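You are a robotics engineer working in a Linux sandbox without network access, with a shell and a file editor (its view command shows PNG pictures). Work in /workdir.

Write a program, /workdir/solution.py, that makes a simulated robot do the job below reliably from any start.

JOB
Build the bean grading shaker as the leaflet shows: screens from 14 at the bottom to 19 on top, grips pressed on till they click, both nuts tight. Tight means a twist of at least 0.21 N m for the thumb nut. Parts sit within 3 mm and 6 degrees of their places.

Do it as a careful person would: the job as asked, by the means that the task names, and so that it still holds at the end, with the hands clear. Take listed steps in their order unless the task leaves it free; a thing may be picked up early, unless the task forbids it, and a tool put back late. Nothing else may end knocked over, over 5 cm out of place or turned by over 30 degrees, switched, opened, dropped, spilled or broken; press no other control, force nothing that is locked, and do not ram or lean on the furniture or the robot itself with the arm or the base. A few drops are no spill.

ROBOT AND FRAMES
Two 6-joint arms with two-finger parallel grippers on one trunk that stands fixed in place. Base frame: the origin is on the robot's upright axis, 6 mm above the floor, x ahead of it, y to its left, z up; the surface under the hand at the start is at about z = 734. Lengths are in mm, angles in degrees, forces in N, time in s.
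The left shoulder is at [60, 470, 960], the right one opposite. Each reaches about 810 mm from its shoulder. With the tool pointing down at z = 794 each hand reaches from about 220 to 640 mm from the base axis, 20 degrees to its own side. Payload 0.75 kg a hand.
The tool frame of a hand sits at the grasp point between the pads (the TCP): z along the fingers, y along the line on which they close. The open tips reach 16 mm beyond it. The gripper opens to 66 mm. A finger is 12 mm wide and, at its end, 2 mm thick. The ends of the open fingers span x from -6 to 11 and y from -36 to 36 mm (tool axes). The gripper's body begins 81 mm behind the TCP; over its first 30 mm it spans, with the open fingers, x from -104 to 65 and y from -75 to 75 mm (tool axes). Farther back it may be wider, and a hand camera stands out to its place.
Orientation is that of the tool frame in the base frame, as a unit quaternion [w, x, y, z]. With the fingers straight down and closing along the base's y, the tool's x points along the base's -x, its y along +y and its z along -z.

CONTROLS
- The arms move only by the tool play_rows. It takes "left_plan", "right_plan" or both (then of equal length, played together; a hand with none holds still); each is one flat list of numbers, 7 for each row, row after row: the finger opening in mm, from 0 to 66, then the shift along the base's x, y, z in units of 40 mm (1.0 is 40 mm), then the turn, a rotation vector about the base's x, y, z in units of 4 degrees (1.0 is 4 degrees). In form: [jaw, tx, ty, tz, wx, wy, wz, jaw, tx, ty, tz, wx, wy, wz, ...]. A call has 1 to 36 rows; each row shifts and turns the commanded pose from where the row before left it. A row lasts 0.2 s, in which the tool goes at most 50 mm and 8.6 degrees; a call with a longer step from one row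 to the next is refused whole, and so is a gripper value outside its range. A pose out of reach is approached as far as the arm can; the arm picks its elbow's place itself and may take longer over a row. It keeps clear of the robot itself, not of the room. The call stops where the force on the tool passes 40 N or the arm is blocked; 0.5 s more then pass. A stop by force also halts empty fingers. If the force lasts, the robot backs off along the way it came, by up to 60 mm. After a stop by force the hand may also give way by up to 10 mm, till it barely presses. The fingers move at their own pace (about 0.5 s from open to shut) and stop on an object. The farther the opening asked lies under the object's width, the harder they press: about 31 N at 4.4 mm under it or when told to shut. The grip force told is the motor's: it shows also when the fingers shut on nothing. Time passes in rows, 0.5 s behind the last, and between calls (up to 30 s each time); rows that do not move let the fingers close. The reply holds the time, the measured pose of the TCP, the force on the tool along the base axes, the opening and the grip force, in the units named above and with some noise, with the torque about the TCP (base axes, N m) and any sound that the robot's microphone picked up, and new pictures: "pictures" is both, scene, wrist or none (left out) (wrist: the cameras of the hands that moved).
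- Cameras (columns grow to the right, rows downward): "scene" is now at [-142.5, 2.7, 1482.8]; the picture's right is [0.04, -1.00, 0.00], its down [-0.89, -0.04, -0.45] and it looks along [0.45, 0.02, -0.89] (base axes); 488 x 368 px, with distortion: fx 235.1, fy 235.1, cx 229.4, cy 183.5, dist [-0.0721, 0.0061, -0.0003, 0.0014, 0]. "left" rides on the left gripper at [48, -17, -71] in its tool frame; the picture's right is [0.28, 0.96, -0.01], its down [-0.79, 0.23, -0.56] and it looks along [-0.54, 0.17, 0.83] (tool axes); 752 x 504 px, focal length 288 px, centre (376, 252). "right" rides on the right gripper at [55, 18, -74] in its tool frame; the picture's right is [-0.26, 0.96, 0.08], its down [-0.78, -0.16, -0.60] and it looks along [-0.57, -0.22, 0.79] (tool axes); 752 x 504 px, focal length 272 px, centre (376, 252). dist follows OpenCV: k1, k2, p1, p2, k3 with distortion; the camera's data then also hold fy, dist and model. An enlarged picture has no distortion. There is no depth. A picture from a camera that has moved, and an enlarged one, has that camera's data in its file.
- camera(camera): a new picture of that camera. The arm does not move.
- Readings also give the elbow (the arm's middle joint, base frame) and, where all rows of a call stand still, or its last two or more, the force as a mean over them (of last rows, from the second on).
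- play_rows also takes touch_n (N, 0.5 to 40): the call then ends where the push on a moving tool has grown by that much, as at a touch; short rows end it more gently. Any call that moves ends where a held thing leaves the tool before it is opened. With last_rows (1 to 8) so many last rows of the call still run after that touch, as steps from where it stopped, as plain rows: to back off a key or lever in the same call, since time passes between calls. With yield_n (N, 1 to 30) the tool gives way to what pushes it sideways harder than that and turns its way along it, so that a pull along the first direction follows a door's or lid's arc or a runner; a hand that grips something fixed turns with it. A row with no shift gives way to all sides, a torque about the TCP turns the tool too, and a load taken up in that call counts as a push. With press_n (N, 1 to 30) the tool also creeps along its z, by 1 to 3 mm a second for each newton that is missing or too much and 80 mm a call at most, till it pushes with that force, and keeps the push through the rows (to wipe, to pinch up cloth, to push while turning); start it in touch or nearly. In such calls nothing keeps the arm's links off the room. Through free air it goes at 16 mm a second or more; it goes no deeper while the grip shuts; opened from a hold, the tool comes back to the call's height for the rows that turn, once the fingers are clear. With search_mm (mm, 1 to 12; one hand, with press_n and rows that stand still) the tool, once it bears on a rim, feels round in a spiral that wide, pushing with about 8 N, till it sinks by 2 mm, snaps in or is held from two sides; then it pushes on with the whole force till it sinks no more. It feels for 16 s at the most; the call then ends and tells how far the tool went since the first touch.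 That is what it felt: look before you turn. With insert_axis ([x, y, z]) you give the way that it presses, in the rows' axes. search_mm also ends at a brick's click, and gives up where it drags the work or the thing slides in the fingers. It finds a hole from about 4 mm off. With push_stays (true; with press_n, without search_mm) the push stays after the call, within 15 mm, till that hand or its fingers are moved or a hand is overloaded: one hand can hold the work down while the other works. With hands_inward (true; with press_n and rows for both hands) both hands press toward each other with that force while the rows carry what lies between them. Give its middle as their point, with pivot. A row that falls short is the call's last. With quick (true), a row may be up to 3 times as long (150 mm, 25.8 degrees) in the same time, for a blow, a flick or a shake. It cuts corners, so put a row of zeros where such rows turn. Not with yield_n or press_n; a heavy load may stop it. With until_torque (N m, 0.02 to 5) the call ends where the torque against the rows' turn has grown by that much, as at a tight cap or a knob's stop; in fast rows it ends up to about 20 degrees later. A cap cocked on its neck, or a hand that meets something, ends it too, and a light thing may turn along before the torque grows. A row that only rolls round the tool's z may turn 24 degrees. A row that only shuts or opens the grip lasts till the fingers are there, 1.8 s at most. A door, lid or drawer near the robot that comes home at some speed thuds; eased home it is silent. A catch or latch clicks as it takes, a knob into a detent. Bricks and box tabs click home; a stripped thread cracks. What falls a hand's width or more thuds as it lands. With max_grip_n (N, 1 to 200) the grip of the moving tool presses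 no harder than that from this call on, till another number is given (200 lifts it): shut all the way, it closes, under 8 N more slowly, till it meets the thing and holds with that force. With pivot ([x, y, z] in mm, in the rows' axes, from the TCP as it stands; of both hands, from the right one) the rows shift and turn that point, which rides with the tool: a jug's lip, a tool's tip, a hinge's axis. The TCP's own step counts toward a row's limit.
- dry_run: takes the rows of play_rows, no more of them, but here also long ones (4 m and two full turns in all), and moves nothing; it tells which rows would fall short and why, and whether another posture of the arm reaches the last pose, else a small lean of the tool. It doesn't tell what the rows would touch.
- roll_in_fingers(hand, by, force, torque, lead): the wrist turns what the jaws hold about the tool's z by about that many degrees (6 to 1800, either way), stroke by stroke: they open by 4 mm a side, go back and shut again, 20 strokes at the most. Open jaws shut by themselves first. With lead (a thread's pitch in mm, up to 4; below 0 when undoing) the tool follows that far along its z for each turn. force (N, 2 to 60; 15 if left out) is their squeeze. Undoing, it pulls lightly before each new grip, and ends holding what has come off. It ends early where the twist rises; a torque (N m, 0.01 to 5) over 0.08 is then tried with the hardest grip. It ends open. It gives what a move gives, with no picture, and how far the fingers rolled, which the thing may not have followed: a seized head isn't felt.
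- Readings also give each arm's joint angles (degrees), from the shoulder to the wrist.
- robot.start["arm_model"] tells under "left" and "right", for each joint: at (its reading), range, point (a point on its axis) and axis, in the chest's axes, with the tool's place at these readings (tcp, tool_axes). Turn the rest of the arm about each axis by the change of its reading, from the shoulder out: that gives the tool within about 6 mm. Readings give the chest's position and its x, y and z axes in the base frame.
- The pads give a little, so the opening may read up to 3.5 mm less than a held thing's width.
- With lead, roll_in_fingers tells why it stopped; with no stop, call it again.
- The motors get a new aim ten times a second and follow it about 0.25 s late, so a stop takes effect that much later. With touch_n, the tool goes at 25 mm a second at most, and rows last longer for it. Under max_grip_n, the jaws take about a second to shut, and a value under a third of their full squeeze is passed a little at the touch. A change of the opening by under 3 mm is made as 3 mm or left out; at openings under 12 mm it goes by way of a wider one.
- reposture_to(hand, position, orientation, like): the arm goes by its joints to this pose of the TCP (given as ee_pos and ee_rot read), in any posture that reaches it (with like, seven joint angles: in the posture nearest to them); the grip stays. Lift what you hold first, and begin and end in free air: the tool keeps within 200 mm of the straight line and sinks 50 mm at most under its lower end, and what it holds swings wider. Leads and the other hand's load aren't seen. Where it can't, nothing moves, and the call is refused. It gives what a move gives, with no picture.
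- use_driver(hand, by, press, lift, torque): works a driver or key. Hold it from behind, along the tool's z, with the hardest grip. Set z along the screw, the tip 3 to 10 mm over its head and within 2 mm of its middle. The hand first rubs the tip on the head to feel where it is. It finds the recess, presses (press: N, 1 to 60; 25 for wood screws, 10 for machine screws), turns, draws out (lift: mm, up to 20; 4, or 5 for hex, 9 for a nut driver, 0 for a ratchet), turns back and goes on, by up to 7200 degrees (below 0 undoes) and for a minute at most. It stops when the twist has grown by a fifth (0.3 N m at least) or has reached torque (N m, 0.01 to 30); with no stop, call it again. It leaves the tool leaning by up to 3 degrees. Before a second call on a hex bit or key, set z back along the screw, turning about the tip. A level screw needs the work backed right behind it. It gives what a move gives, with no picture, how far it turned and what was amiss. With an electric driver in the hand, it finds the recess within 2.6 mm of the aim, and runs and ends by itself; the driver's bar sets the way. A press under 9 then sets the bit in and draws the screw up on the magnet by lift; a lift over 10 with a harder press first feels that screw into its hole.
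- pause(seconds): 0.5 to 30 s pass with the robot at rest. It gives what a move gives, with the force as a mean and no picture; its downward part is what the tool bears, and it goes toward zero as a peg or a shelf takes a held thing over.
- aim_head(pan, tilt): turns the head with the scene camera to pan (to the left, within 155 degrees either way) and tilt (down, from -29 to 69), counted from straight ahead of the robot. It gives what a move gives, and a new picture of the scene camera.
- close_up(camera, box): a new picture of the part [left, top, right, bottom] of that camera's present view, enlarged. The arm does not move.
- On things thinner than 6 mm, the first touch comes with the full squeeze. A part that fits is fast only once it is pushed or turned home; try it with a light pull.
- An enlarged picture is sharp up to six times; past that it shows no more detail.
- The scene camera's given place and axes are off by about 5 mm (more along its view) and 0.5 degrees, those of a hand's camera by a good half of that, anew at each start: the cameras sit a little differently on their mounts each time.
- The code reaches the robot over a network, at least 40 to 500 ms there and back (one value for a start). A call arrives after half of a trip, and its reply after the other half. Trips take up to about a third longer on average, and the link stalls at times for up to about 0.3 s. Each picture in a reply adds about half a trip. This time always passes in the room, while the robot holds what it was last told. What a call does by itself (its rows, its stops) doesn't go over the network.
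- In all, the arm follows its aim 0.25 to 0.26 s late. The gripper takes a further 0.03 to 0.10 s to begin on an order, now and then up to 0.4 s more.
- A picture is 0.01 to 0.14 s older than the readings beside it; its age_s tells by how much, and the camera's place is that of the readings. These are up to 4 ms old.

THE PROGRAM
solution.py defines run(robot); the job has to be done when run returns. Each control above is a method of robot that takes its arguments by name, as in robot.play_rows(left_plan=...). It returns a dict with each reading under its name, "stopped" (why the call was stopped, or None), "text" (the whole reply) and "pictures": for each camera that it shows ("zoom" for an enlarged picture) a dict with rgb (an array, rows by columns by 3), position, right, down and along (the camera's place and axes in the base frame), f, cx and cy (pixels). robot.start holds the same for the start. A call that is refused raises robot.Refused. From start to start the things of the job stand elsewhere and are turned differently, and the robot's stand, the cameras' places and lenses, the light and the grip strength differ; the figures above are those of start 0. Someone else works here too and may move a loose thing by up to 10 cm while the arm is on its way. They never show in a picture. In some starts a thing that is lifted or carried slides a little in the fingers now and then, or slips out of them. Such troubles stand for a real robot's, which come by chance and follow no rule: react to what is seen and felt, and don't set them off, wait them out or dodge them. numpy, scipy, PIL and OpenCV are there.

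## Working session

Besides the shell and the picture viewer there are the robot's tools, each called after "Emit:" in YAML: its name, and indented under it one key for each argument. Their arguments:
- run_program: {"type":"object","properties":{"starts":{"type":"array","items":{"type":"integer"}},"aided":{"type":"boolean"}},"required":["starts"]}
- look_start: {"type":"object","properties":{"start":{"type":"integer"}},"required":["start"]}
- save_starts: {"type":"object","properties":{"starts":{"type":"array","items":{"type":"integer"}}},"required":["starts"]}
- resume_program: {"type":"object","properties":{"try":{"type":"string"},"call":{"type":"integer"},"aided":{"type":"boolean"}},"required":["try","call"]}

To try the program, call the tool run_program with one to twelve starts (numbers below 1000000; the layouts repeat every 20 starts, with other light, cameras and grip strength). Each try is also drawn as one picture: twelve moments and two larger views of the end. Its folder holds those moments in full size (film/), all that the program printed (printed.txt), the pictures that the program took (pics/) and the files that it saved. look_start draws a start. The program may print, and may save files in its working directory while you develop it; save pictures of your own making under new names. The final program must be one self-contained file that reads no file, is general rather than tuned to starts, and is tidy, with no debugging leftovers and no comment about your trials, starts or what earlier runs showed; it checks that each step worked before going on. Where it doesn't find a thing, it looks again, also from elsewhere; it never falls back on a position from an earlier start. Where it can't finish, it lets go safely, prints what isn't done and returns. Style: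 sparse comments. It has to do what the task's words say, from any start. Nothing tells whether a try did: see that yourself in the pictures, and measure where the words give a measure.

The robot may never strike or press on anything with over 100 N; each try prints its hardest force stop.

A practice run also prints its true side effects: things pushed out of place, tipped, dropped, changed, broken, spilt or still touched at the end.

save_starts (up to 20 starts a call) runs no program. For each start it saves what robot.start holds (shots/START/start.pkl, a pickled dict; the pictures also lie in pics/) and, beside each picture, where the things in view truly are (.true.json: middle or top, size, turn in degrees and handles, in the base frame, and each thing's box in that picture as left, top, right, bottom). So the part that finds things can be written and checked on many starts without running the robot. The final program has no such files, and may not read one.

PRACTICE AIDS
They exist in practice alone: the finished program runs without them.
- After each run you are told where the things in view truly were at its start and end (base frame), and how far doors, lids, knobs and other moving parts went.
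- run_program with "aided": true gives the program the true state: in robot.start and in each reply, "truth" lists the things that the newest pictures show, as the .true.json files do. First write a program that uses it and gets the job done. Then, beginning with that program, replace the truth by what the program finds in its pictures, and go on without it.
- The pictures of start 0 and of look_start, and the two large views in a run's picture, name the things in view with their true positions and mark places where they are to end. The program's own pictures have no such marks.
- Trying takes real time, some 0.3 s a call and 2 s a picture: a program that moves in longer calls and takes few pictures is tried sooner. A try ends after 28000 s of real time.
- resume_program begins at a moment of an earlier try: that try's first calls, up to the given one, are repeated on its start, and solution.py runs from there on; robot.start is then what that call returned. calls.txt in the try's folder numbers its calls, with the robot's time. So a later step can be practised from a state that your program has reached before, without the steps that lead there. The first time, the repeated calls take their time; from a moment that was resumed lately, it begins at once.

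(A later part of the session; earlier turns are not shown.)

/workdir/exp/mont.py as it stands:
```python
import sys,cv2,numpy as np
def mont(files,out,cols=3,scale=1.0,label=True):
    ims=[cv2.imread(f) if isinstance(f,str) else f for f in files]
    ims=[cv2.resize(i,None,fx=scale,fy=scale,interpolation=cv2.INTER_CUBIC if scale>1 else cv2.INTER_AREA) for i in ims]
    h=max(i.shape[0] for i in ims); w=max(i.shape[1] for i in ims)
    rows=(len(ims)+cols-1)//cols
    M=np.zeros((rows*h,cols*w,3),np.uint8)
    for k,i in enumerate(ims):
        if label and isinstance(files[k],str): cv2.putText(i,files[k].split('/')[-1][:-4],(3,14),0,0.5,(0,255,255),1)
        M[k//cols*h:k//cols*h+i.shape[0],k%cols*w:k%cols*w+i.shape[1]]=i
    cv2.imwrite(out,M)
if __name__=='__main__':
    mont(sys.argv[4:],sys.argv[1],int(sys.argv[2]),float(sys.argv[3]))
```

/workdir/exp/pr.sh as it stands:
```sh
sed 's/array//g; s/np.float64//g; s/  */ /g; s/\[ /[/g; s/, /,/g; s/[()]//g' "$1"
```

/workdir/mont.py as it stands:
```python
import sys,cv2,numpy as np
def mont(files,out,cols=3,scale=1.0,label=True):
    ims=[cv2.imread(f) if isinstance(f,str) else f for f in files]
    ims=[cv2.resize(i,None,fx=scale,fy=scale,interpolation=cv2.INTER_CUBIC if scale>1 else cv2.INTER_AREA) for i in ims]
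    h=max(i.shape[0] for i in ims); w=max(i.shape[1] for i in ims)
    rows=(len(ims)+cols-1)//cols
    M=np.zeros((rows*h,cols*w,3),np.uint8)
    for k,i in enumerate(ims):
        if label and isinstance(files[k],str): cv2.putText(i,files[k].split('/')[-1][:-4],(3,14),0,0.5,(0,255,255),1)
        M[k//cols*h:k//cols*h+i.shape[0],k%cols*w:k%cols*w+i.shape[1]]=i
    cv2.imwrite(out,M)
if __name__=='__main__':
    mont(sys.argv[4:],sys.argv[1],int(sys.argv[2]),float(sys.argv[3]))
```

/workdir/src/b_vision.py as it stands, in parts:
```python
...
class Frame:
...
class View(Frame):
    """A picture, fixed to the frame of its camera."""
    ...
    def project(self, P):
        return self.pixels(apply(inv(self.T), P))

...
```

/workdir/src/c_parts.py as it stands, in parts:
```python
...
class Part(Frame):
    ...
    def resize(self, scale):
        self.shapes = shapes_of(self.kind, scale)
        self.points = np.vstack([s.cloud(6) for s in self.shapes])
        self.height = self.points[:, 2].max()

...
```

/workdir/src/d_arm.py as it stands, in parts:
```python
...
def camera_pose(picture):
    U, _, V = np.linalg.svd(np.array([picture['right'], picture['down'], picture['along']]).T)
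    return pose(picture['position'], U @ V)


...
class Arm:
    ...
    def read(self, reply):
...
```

Emit:
run_program:
  starts: [20]
  aided: true

```text
start 20: the program ran to its end; ended at 375 s after 204 calls; force stops 0; side effects: none; picture: runs/015_start20/film.png
truly, at the start (base frame, mm): catch pan middle [294.0, -318.0, 752.0], turned -164.0 degrees; blue grading screen middle [619.0, 103.0, 752.0], turned -118.0 degrees; red grading screen middle [392.0, -402.0, 752.0], turned -101.0 degrees; yellow grading screen middle [597.0, -71.0, 752.0], turned -127.0 degrees; green grading screen middle [574.0, -216.0, 752.0], turned -89.0 degrees; black grading screen middle [487.0, 224.0, 752.0], turned -119.0 degrees; white grading screen middle [543.0, -340.0, 752.0], turned -98.0 degrees; shaker lid middle [402.0, 89.0, 750.0], turned -110.0 degrees; clamp bar middle [362.0, -72.0, 749.0], turned -104.0 degrees; rubber buffer middle [490.0, 97.0, 742.0], turned -22.0 degrees; thumb nut middle [609.0, 256.0, 742.0], turned -86.0 degrees; shaker grip middle [392.0, 248.0, 749.0], turned -11.0 degrees; thumb nut middle [556.0, -497.0, 742.0], turned -180.0 degrees; shaker grip middle [409.0, -496.0, 749.0], turned -127.0 degrees; shaker base middle [453.0, -108.0, 878.0], turned -100.0 degrees; wooden ribs middle [359.0, -69.0, 738.0], turned -97.0 degrees
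truly, at the end (base frame, mm): catch pan middle [294.0, -318.0, 752.0], turned -164.0 degrees; blue grading screen middle [619.0, 103.0, 752.0], turned -118.0 degrees; red grading screen middle [392.0, -402.0, 752.0], turned -101.0 degrees; yellow grading screen middle [597.0, -71.0, 752.0], turned -127.0 degrees; green grading screen middle [574.0, -216.0, 752.0], turned -89.0 degrees; black grading screen middle [487.0, 224.0, 752.0], turned -119.0 degrees; white grading screen middle [543.0, -340.0, 752.0], turned -98.0 degrees; shaker lid middle [402.0, 89.0, 750.0], turned -110.0 degrees; clamp bar middle [362.0, -72.0, 749.0], turned -104.0 degrees; rubber buffer middle [490.0, 97.0, 742.0], turned -22.0 degrees; rubber buffer middle [604.0, -433.0, 742.0], turned 111.0 degrees; thumb nut middle [609.0, 256.0, 742.0], turned -86.0 degrees; shaker grip middle [392.0, 248.0, 749.0], turned -11.0 degrees; thumb nut middle [445.0, -179.0, 1022.0], turned -139.0 degrees; shaker grip middle [409.0, -496.0, 749.0], turned -127.0 degrees; shaker base middle [458.0, -112.0, 878.0], turned -101.0 degrees
  ]), array([  0.88, 207.  ])]
nut in base [ 64.69   8.53 273.43] tilt 11.75099268535484 base [ 455.73 -110.38  734.01]
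    [ 0.4  -3.38 -0.37] F [15.   7.   3.4] M [-0.16  0.34  0.14] 26.8 []
    [-1.08 -6.32 -0.35] F [-1.  -1.8  0.1] M [ 0.34 -0.28  0.07] 26.8 []
    [-4.06 -8.23  0.04] F [-3.9 -5.4  0.3] M [ 0.22 -0.05  0.16] 26.8 []
    [-7.69 -8.44 -0.22] F [ -8.1 -11.    0.3] M [ 0.28 -0.15  0.21] 26.8 []
roll obs [array([ 0.37,  0.03,  0.29, -0.05,  0.06, -0.01]), array([-0.61, -0.79, -0.16, -1.7 ,  1.02, -0.  ]), array([-0.11, -0.31,  0.  ,  0.  , -0.  , -0.09])] [array([  0.29, 444.  ]), array([  0.88, 218.  ])]
nut in base [ 73.52   3.55 272.8 ] tilt 9.29027634234279 base [ 455.45 -110.22  734.01]
    [-2.69  0.27 -0.41] F [14.8  8.   5.1] M [-0.28  0.27  0.22] 26.2 []
    [-4.81  1.83 -0.51] F [7.2 4.3 2.9] M [0.2  0.26 0.05] 26.2 []
    [-7.17  4.22 -0.07] F [-6.2 -7.8 -0.2] M [ 0.53 -0.3   0.19] 26.2 []
    [-7.42  7.31 -0.61] F [ -6.3 -10.5   0.1] M [ 0.58 -0.18  0.24] 26.2 []
roll obs [array([ 0.07, -0.14, -0.32, -0.01, -0.03,  0.01]), array([ 0.42, -0.23, -0.01, -2.22,  3.64, -0.  ]), array([ 0.27, -0.05,  0.  ,  0.  , -0.  , -0.02])] [array([  0.39, 513.  ]), array([  0.97, 245.  ])]
nut in base [ 67.18  -4.26 272.14] tilt 4.915950744988237 base [ 455.35 -110.48  734.01]
    [ 1.5   2.05 -0.18] F [14.4  6.9  3.9] M [-0.12  0.29  0.2 ] 26.7 []
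    [ 3.43  4.21 -0.17] F [6.6 3.9 4. ] M [0.06 0.44 0.01] 26.7 []
    [ 5.94  5.25 -0.16] F [ -8.7 -10.4  -0.2] M [0.51 0.   0.17] 26.7 []
    [ 8.26  5.36 -0.37] F [ -7.7 -11.8   0.2] M [ 0.35 -0.22  0.28] 26.7 []
roll obs [array([ 0.05,  0.05, -0.07,  0.07,  0.04,  0.04]), array([-0.38, -0.56,  0.43,  0.04, -2.39,  0.  ]), array([-0.11, -0.01,  0.  ,  0.  , -0.  , -0.  ])] [array([  0.31, 467.  ]), array([  0.93, 229.  ])]
nut in base [ 61.1    2.04 272.03] tilt 7.471895516089188 base [ 455.36 -110.37  734.01]
    [ 2.66 -1.02 -0.74] F [14.8  7.   3.8] M [-0.06  0.29  0.16] 26.8 []
    [ 4.29 -2.93 -0.43] F [-1.  -2.   0.8] M [ 0.35 -0.2   0.07] 26.8 []
    [ 5.02 -6.75 -0.3 ] F [ -6.6 -10.7  -0.3] M [ 0.36 -0.29  0.18] 26.8 []
    [ 4.63 -9.17 -0.41] F [ -6.3 -10.   -0.7] M [ 0.33 -0.41  0.25] 26.8 []
roll obs [array([ 0.05,  0.2 ,  0.4 ,  0.02, -0.05, -0.01]), array([ 0.98, -1.15, -0.35,  1.35, -0.28, -0.  ]), array([ 1.28,  0.31,  0.  , -0.  ,  0.  ,  0.09])] [array([  0.39, 484.  ]), array([  0.9, 210. ])]
nut in base [ 67.86   5.97 271.3 ] tilt 8.492287931194722 base [ 455.45 -111.68  734.01]
```

```bash
cd /workdir && sh exp/pr.sh runs/015_start20/printed.txt | grep -v '^roll obs\|^sight' | cut -c1-230 | head -75
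```

```text
head 0.9250283125707814,4415
2
prepick obs [[1.05,-2.13,1.97,-0.46,0.34,0.28],[-0.13,-0. ,0. ,0. ,0. ,-0. ]] [[0.84,492. ]]
4
at t 49.7 miss [0.46 -0.28 0.23] [-0.15 -0.25 0.22] F [8.7 -0.9 -6.6] M [-0.09 -0.25 0.02] w 45.0 0.0 []
shut t 51.2 miss [0.46 -0.18 0.23] [-0.15 -0.25 0.22] F [13.7 -0.4 -0.5] M [-0.07 -0.05 0.03] w 26.2 32.6 []
lift t 53.6 miss [554.44 -497.5 830.25] F [-3.8 0.3 -7.6] M [-0.11 -0.35 0.04] w 26.2 33.2 []
1
hover obs [[0.57,3.18,1.67,0.19,-0.11,-0.27],[0.17,-0.32,0.14,0.17,-1.9 ,-0. ],[-0.07,0.25,-0. ,0. ,-0. ,-0.22]] [[0.8,453. ],[0.8,1377. ]]
6
hover t 69.3 miss [-0.46 0.01 -0.24] [-0.03 0.01 0.24] F [-15.9 -12.6 -9.3] M [0.14 -0.1 0. ] w 26.2 33.1 []
hover2 obs [[-0.24,0.86,0.94,0.21,-0.03,-0.01],[-0.04,0.06,-0.01,0.26,0.11,-0. ],[0.12,0.1 ,-0. ,0. ,-0. ,-0.16]] [[0.81,452. ],[0.95,1363. ]]
down-4 t 72.1 miss [-0.2 -0.03 -3.2 ] [0.06 0.06 -0.1 ] F [15.4 12.8 8.5] M [-0.3 0.24 -0.07] w 26.2 32.6 []
down-9 t 73.3 miss [-0.3 -0.13 -3.24] [0.31 -0.34 -0.1 ] F [14.6 11.5 10.3] M [-0.24 0.36 -0.02] w 26.2 32.9 []
down obs [[0.23,0.56,0.05,0.09,-0.16,-0.06],[0.27,0.14,-0. ,1.01,-1.79,-0. ],[0.14,0.04,0. ,0.16,-0.06,0.02]] [[0.83,450. ],[0.96,1359. ]]
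 [0.29 0.72 0.19] F [-13.1 -9.9 -4.4] M [0.04 0.06 0.06] 26.2 []
 [0.74 0.95 0.02] F [-10.5 -6.9 -1.8] M [-0.1 0.1 0.05] 26.2 []
 [0.96 1.09 0.05] F [-10.6 -8.6 -3.3] M [0.04 0.07 0.07] 26.2 []
nut in base [65.44 -0.46 275.78] tilt 1.529161836561715 base [453.51 -108.3 734. ]
 [0.64 0.31 -0.14] F [9. 6.7 9.2] M [-0.23 0.38 0.08] 26.2 []
 [0.91 0.15 -0.22] F [1.6 2.3 1.4] M [-0.38 -0.01 0.07] 26.2 []
 [1.62 0.08 -0.22] F [0.8 1.3 2.4] M [-0.22 0.38 0.07] 26.1 []
 [2.31 -0.28 -0.4 ] F [10.8 7.5 10.7] M [-0.3 0.3 0.09] 26.1 []
 [1.77 -0.65 -0.61] F [1.8 3.2 4.9] M [-0.34 0.27 0.11] 26.1 []
nut in base [65.36 -0.32 275.37] tilt 1.5275423711861411 base [453.51 -108.25 734. ]
 [0.62 0.51 0.12] F [-11.1 -8.6 -0.6] M [0.08 -0.45 0.03] 26.1 []
 [1.4 0.68 0.04] F [-6.1 -5.2 0. ] M [0.1 -0.29 0.04] 26.1 []
 [2.44 0.34 0.12] F [-17.6 -13.2 -7.6] M [0.14 -0.41 0.07] 26.1 []
 [3.14 -0.21 0.03] F [-10.5 -9.2 -3.4] M [0.22 -0.34 0.03] 26.1 []
 [3.47 -0.88 -0.17] F [7. 5. 7.] M [0.03 -0.19 0.04] 26.1 []
nut in base [65.31 0.2 274.47] tilt 1.4384376513587163 base [454.15 -108.79 734. ]
 [0.58 -0.09 -0.08] F [-1.6 -0.4 0. ] M [0.13 -0.24 0.04] 26.1 []
 [1.14 -0.21 -0.16] F [-6.9 -5.6 -0.5] M [0.18 -0.4 0.04] 26.1 []
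 [1.29 -0.56 -0.17] F [-1.1 -1.4 0.4] M [0. -0.38 0.04] 26.1 []
 [1.63 -0.97 -0.37] F [-3.3 -2.4 0.7] M [0.02 -0.37 0.07] 26.1 []
 [1.62 -1.6 -0.28] F [-18. -13.6 -7. ] M [0.19 -0.4 0.04] 26.1 []
nut in base [65.37 -0.38 274.62] tilt 1.5608429083750346 base [454.37 -108.96 734. ]
 [0.16 0.37 -0.34] F [11.6 4.5 4.4] M [-0.08 0.21 0.2 ] 26.6 []
 [1.53 -0.16 -0.23] F [-0.8 -2.1 -0.8] M [0.06 -0.11 0.03] 26.6 []
 [2.03 -0.43 -0.51] F [-9.4 -10.6 -0.1] M [0.21 -0.32 0.2 ] 26.6 []
 [3.45 -0.95 -0.34] F [-12. -13.8 -0.5] M [0.3 -0.07 0.23] 26.6 []
nut in base [65.49 0. 273.73] tilt 1.7413144347802063 base [455.19 -109.57 734.01]
 [0.89 0.6 -0.28] F [14.2 6.8 4.7] M [-0.12 0.29 0.2 ] 26.2 []
 [2.43 0.87 -0.2 ] F [0.6 0. 1.2] M [0.47 -0.11 0.06] 26.2 []
 [3.16 0.35 -0.27] F [-7. -10.8 0.4] M [0.55 0.04 0.2 ] 26.2 []
 [3.99 0.04 -0.28] F [-9.1 -12.8 0. ] M [0.45 -0.31 0.27] 26.2 []
nut in base [64.89 3.27 273.16] tilt 4.972946071500086 base [455.28 -109.8 734.01]
 [0.99 -1.02 -0.31] F [11.4 4.4 3.9] M [-0.01 0.23 0.2 ] 26.8 []
 [0.89 -2.22 -0.5 ] F [-0.1 -2. -0.3] M [0.37 -0.2 0.07] 26.8 []
 [0.61 -3.06 -0.26] F [-4.5 -6.9 0.2] M [0.25 -0.04 0.14] 26.8 []
 [-0.36 -3.84 -0.39] F [-7.7 -10.8 0.7] M [0.33 -0.03 0.27] 26.8 []
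nut in base [68.26 2.58 273.69] tilt 5.6052640004028165 base [455.32 -109.72 734.01]
 [0.08 -0.52 -0.11] F [12.6 5.6 5.4] M [-0.13 0.31 0.15] 26.7 []
 [-0.51 -0.29 -0.12] F [2. -0.6 1.5] M [0.3 -0.24 0.04] 26.7 []
 [-1.48 0.13 -0.1 ] F [-3.8 -5.9 0.5] M [0.26 -0.01 0.17] 26.6 []
 [-2.02 0.99 0. ] F [-6.1 -9.9 0.9] M [0.29 -0.21 0.27] 26.6 []
nut in base [67.44 -2.26 273.86] tilt 8.416492954259235 base [455.57 -110. 734.01]
 [1.1 1.75 -0.21] F [11.1 3.9 4. ] M [-0.02 0.22 0.19] 26.2 []
 [1.83 3.27 -0.23] F [3.4 1.1 0.4] M [0.39 -0.31 0.03] 26.2 []
 [3.02 3.98 -0.14] F [-6.9 -8.3 0.6] M [0.27 -0.26 0.23] 26.2 []
 [4.2 4.36 -0.17] F [-5.9 -9.1 -0.5] M [0.21 -0.21 0.24] 26.2 []
nut in base [62.35 -2.33 274.57] tilt 8.49489352982122 base [455.82 -110.17 734.01]
 [3.48 0.73 -0.7 ] F [13.6 5.9 4.5] M [-0.07 0.5 0.14] 26.7 []
 [5.89 0.51 -0.5 ] F [7.3 3.7 6.6] M [-0.17 0.45 0. ] 26.7 []
 [8.15 -1.36 -0.62] F [-4.8 -6.5 1.2] M [0.34 -0.04 0.17] 26.7 []
 [9.2 -3.24 -0.66] F [-7. -11.5 0. ] M [0.39 -0.05 0.24] 26.7 []
nut in base [64.69 8.53 273.43] tilt 11.75099268535484 base [455.73 -110.38 734.01]
 [0.4 -3.38 -0.37] F [15. 7. 3.4] M [-0.16 0.34 0.14] 26.8 []
 [-1.08 -6.32 -0.35] F [-1. -1.8 0.1] M [0.34 -0.28 0.07] 26.8 []
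 [-4.06 -8.23 0.04] F [-3.9 -5.4 0.3] M [0.22 -0.05 0.16] 26.8 []
 [-7.69 -8.44 -0.22] F [-8.1 -11. 0.3] M [0.28 -0.15 0.21] 26.8 []
nut in base [73.52 3.55 272.8 ] tilt 9.29027634234279 base [455.45 -110.22 734.01]
 [-2.69 0.27 -0.41] F [14.8 8. 5.1] M [-0.28 0.27 0.22] 26.2 []
 [-4.81 1.83 -0.51] F [7.2 4.3 2.9] M [0.2 0.26 0.05] 26.2 []
 [-7.17 4.22 -0.07] F [-6.2 -7.8 -0.2] M [0.53 -0.3 0.19] 26.2 []
```

```bash
cd /workdir/runs/015_start20; python3 ../../mont.py /tmp/a.png 1 .85 o01* o03* o10*; cat pics/$(ls pics | grep zoom.json | sed -n 3p) | tr -d ' \n'; echo;  cat pics/$(ls pics | grep right.json | sed -n 7p) | tr -d ' \n'
```

```text
{"position":[504.4,-507.6,849.9],"right":[-0.0834,0.9934,0.0795],"down":[0.7925,0.0178,0.6096],"along":[0.6041,0.1138,-0.7887],"f":840.0,"cx":370.5,"cy":473.5,"age_s":0.014}
{"position":[504.4,-507.6,849.9],"right":[-0.0834,0.9934,0.0795],"down":[0.7925,0.0178,0.6096],"along":[0.6041,0.1138,-0.7887],"f":303.3,"cx":376.0,"cy":252.0,"age_s":0.019}
```

View /tmp/a.png

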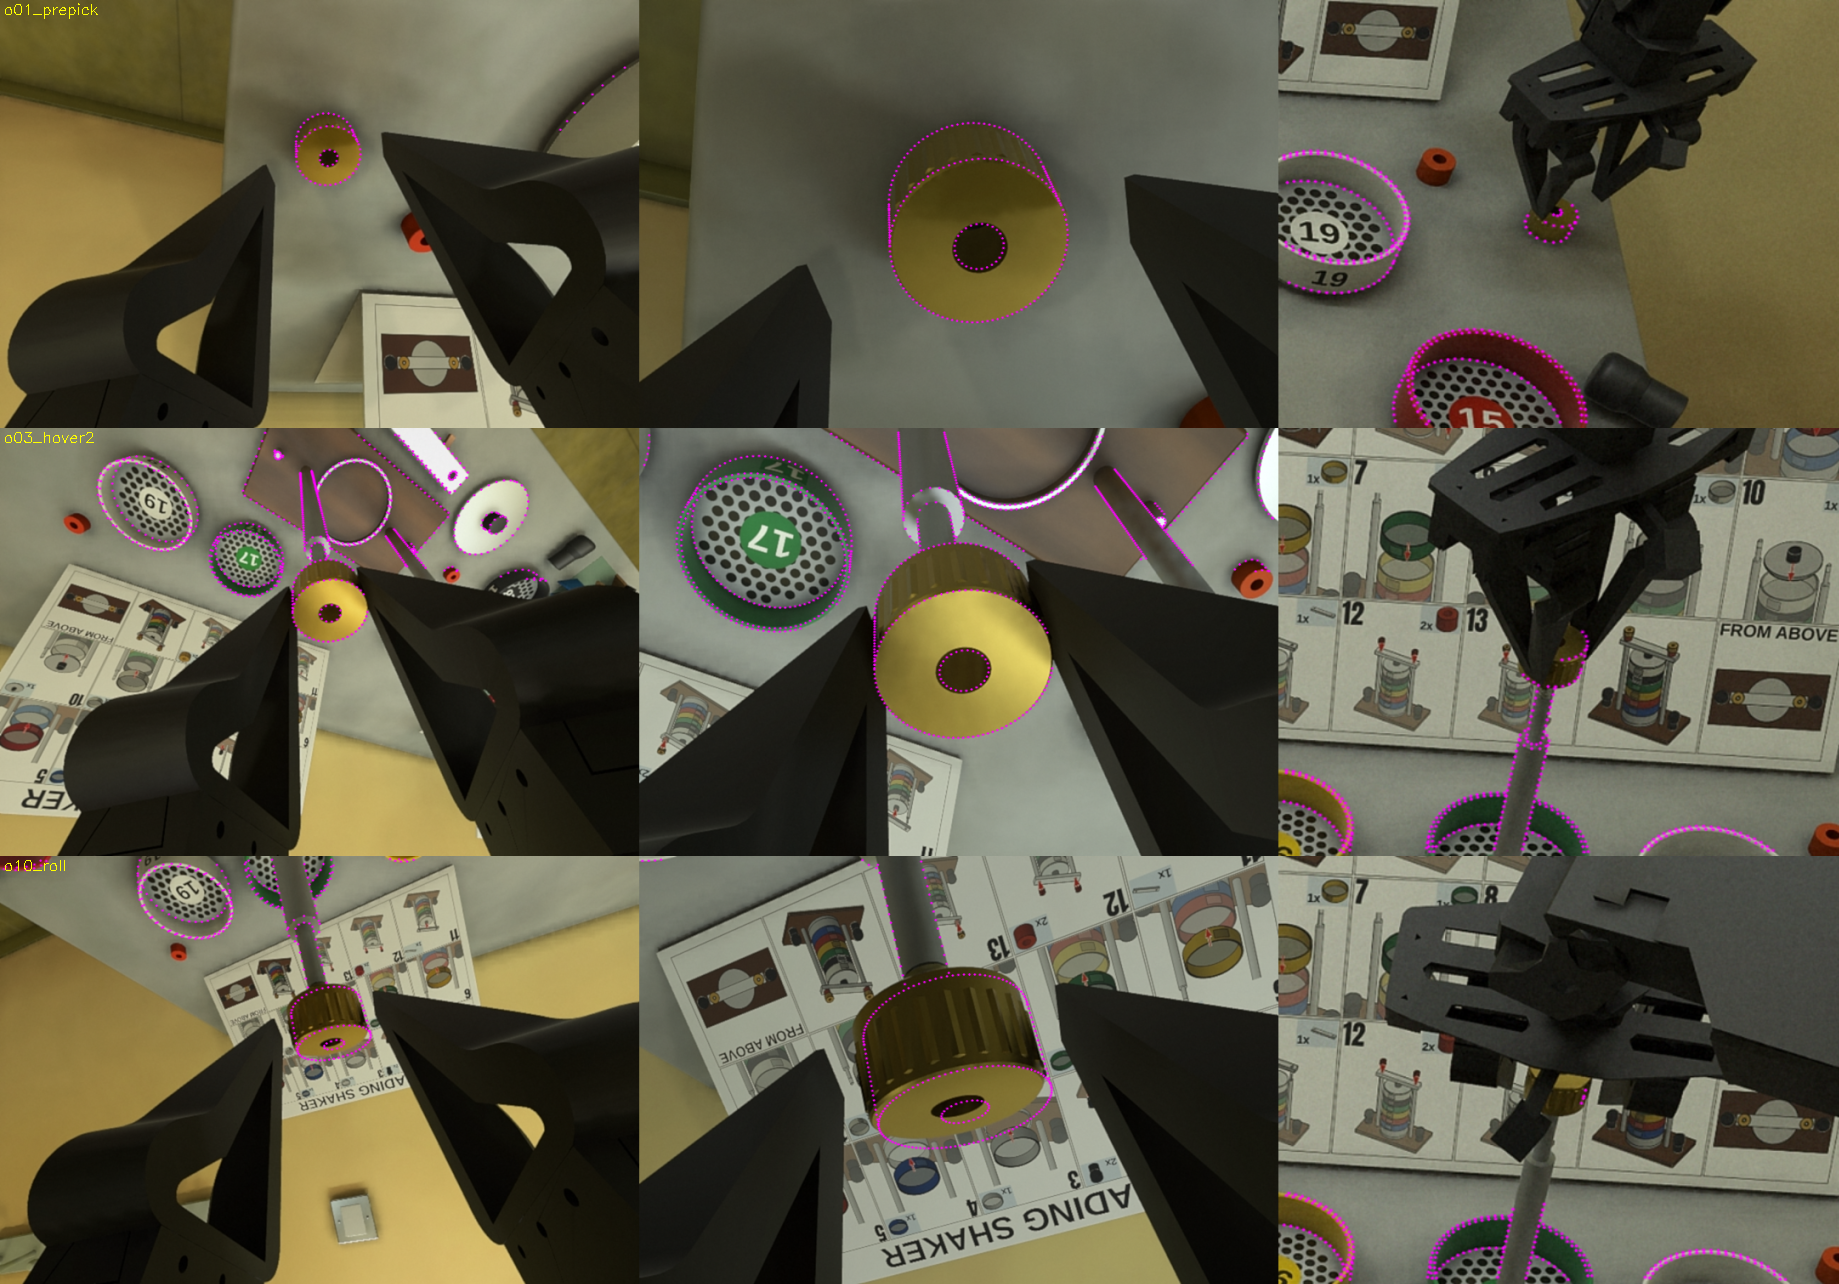

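```bash
cd /workdir
cat > src/f_find.py <<'E'


# ---------------------------------------------------------------- finding the parts

def stitch(views, f=950.):
    """One picture from several enlargements by the same camera."""
    low = np.min([-v.centre / v.f for v in views], 0) * f
    size = (np.max([(v.size - v.centre) / v.f for v in views], 0) * f - low).astype(int)
    total = np.zeros((size[1], size[0], 4), np.float32)
    for v in views:
        ramps = [np.minimum(np.arange(n) + .1, n - .9 - np.arange(n)).clip(0, 40) for n in v.size[::-1]]
        weight = np.outer(*ramps)[..., None] ** 2
        M = np.c_[np.eye(2) * f / v.f, -v.centre * f / v.f - low]
        total += cv2.warpAffine(np.dstack([v.rgb * weight, weight]).astype(np.float32), M, tuple(size.tolist()),
                                borderMode=cv2.BORDER_REPLICATE)
    rgb = (total[..., :3] / total[..., 3:] + .5).astype(np.uint8)
    return View({'rgb': rgb, 'f': f, 'cx': .5 - low[0], 'cy': .5 - low[1]}, views[0].parent)
E
cat > exp/off.py <<'E'
import glob,sys
for f in sorted(glob.glob('src/*.py'))+['exp/dev.py']: exec(compile(open(f).read(),f,'exec'))
from mont import mont
STS=[20,21,2,3,4,5,7,8,9,10,11,12,13,15,16,17,18,19]
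def load(st):
    log=pickle.load(open(glob.glob(f'runs/00[78]_start{st}/log.pkl')[0],'rb'))
    head=Frame(camera_pose([r for t,r in log if t=='head'][0]['pictures']['scene']))
    return log,head,stitch([View(r['pictures']['zoom'],head) for t,r in log if t=='tile']),pickle.load(open(f'exp/truth/truth{st}.pkl','rb'))
E
cat > exp/t6.py <<'E'
exec(open('exp/off.py').read())
ims=[];discs=[]
for st in STS:
    log,head,v,truth=load(st); ims.append(cv2.resize(v.rgb[int(v.centre[1]-230):int(v.centre[1]+250),:,::-1],(640,200),interpolation=cv2.INTER_AREA))
    col=[]
    for name in 'blue red yellow green black white'.split():
        t=[t for t in truth if t['name'].startswith(name)][0]; u=v.project(np.array(t['centre'])-[0,0,8])
        col.append(cv2.resize(cv2.getRectSubPix(v.rgb[...,::-1].copy(),(70,56),tuple(u.tolist())),(100,80)))
    discs.append(np.vstack(col))
mont(ims,'/tmp/a.png',3); cv2.imwrite('/tmp/b.png',np.hstack(discs)); print(v.size,v.centre)
E
python3 exp/t6.py
```

```text
[1371  668] [663.81 322.4 ]
```

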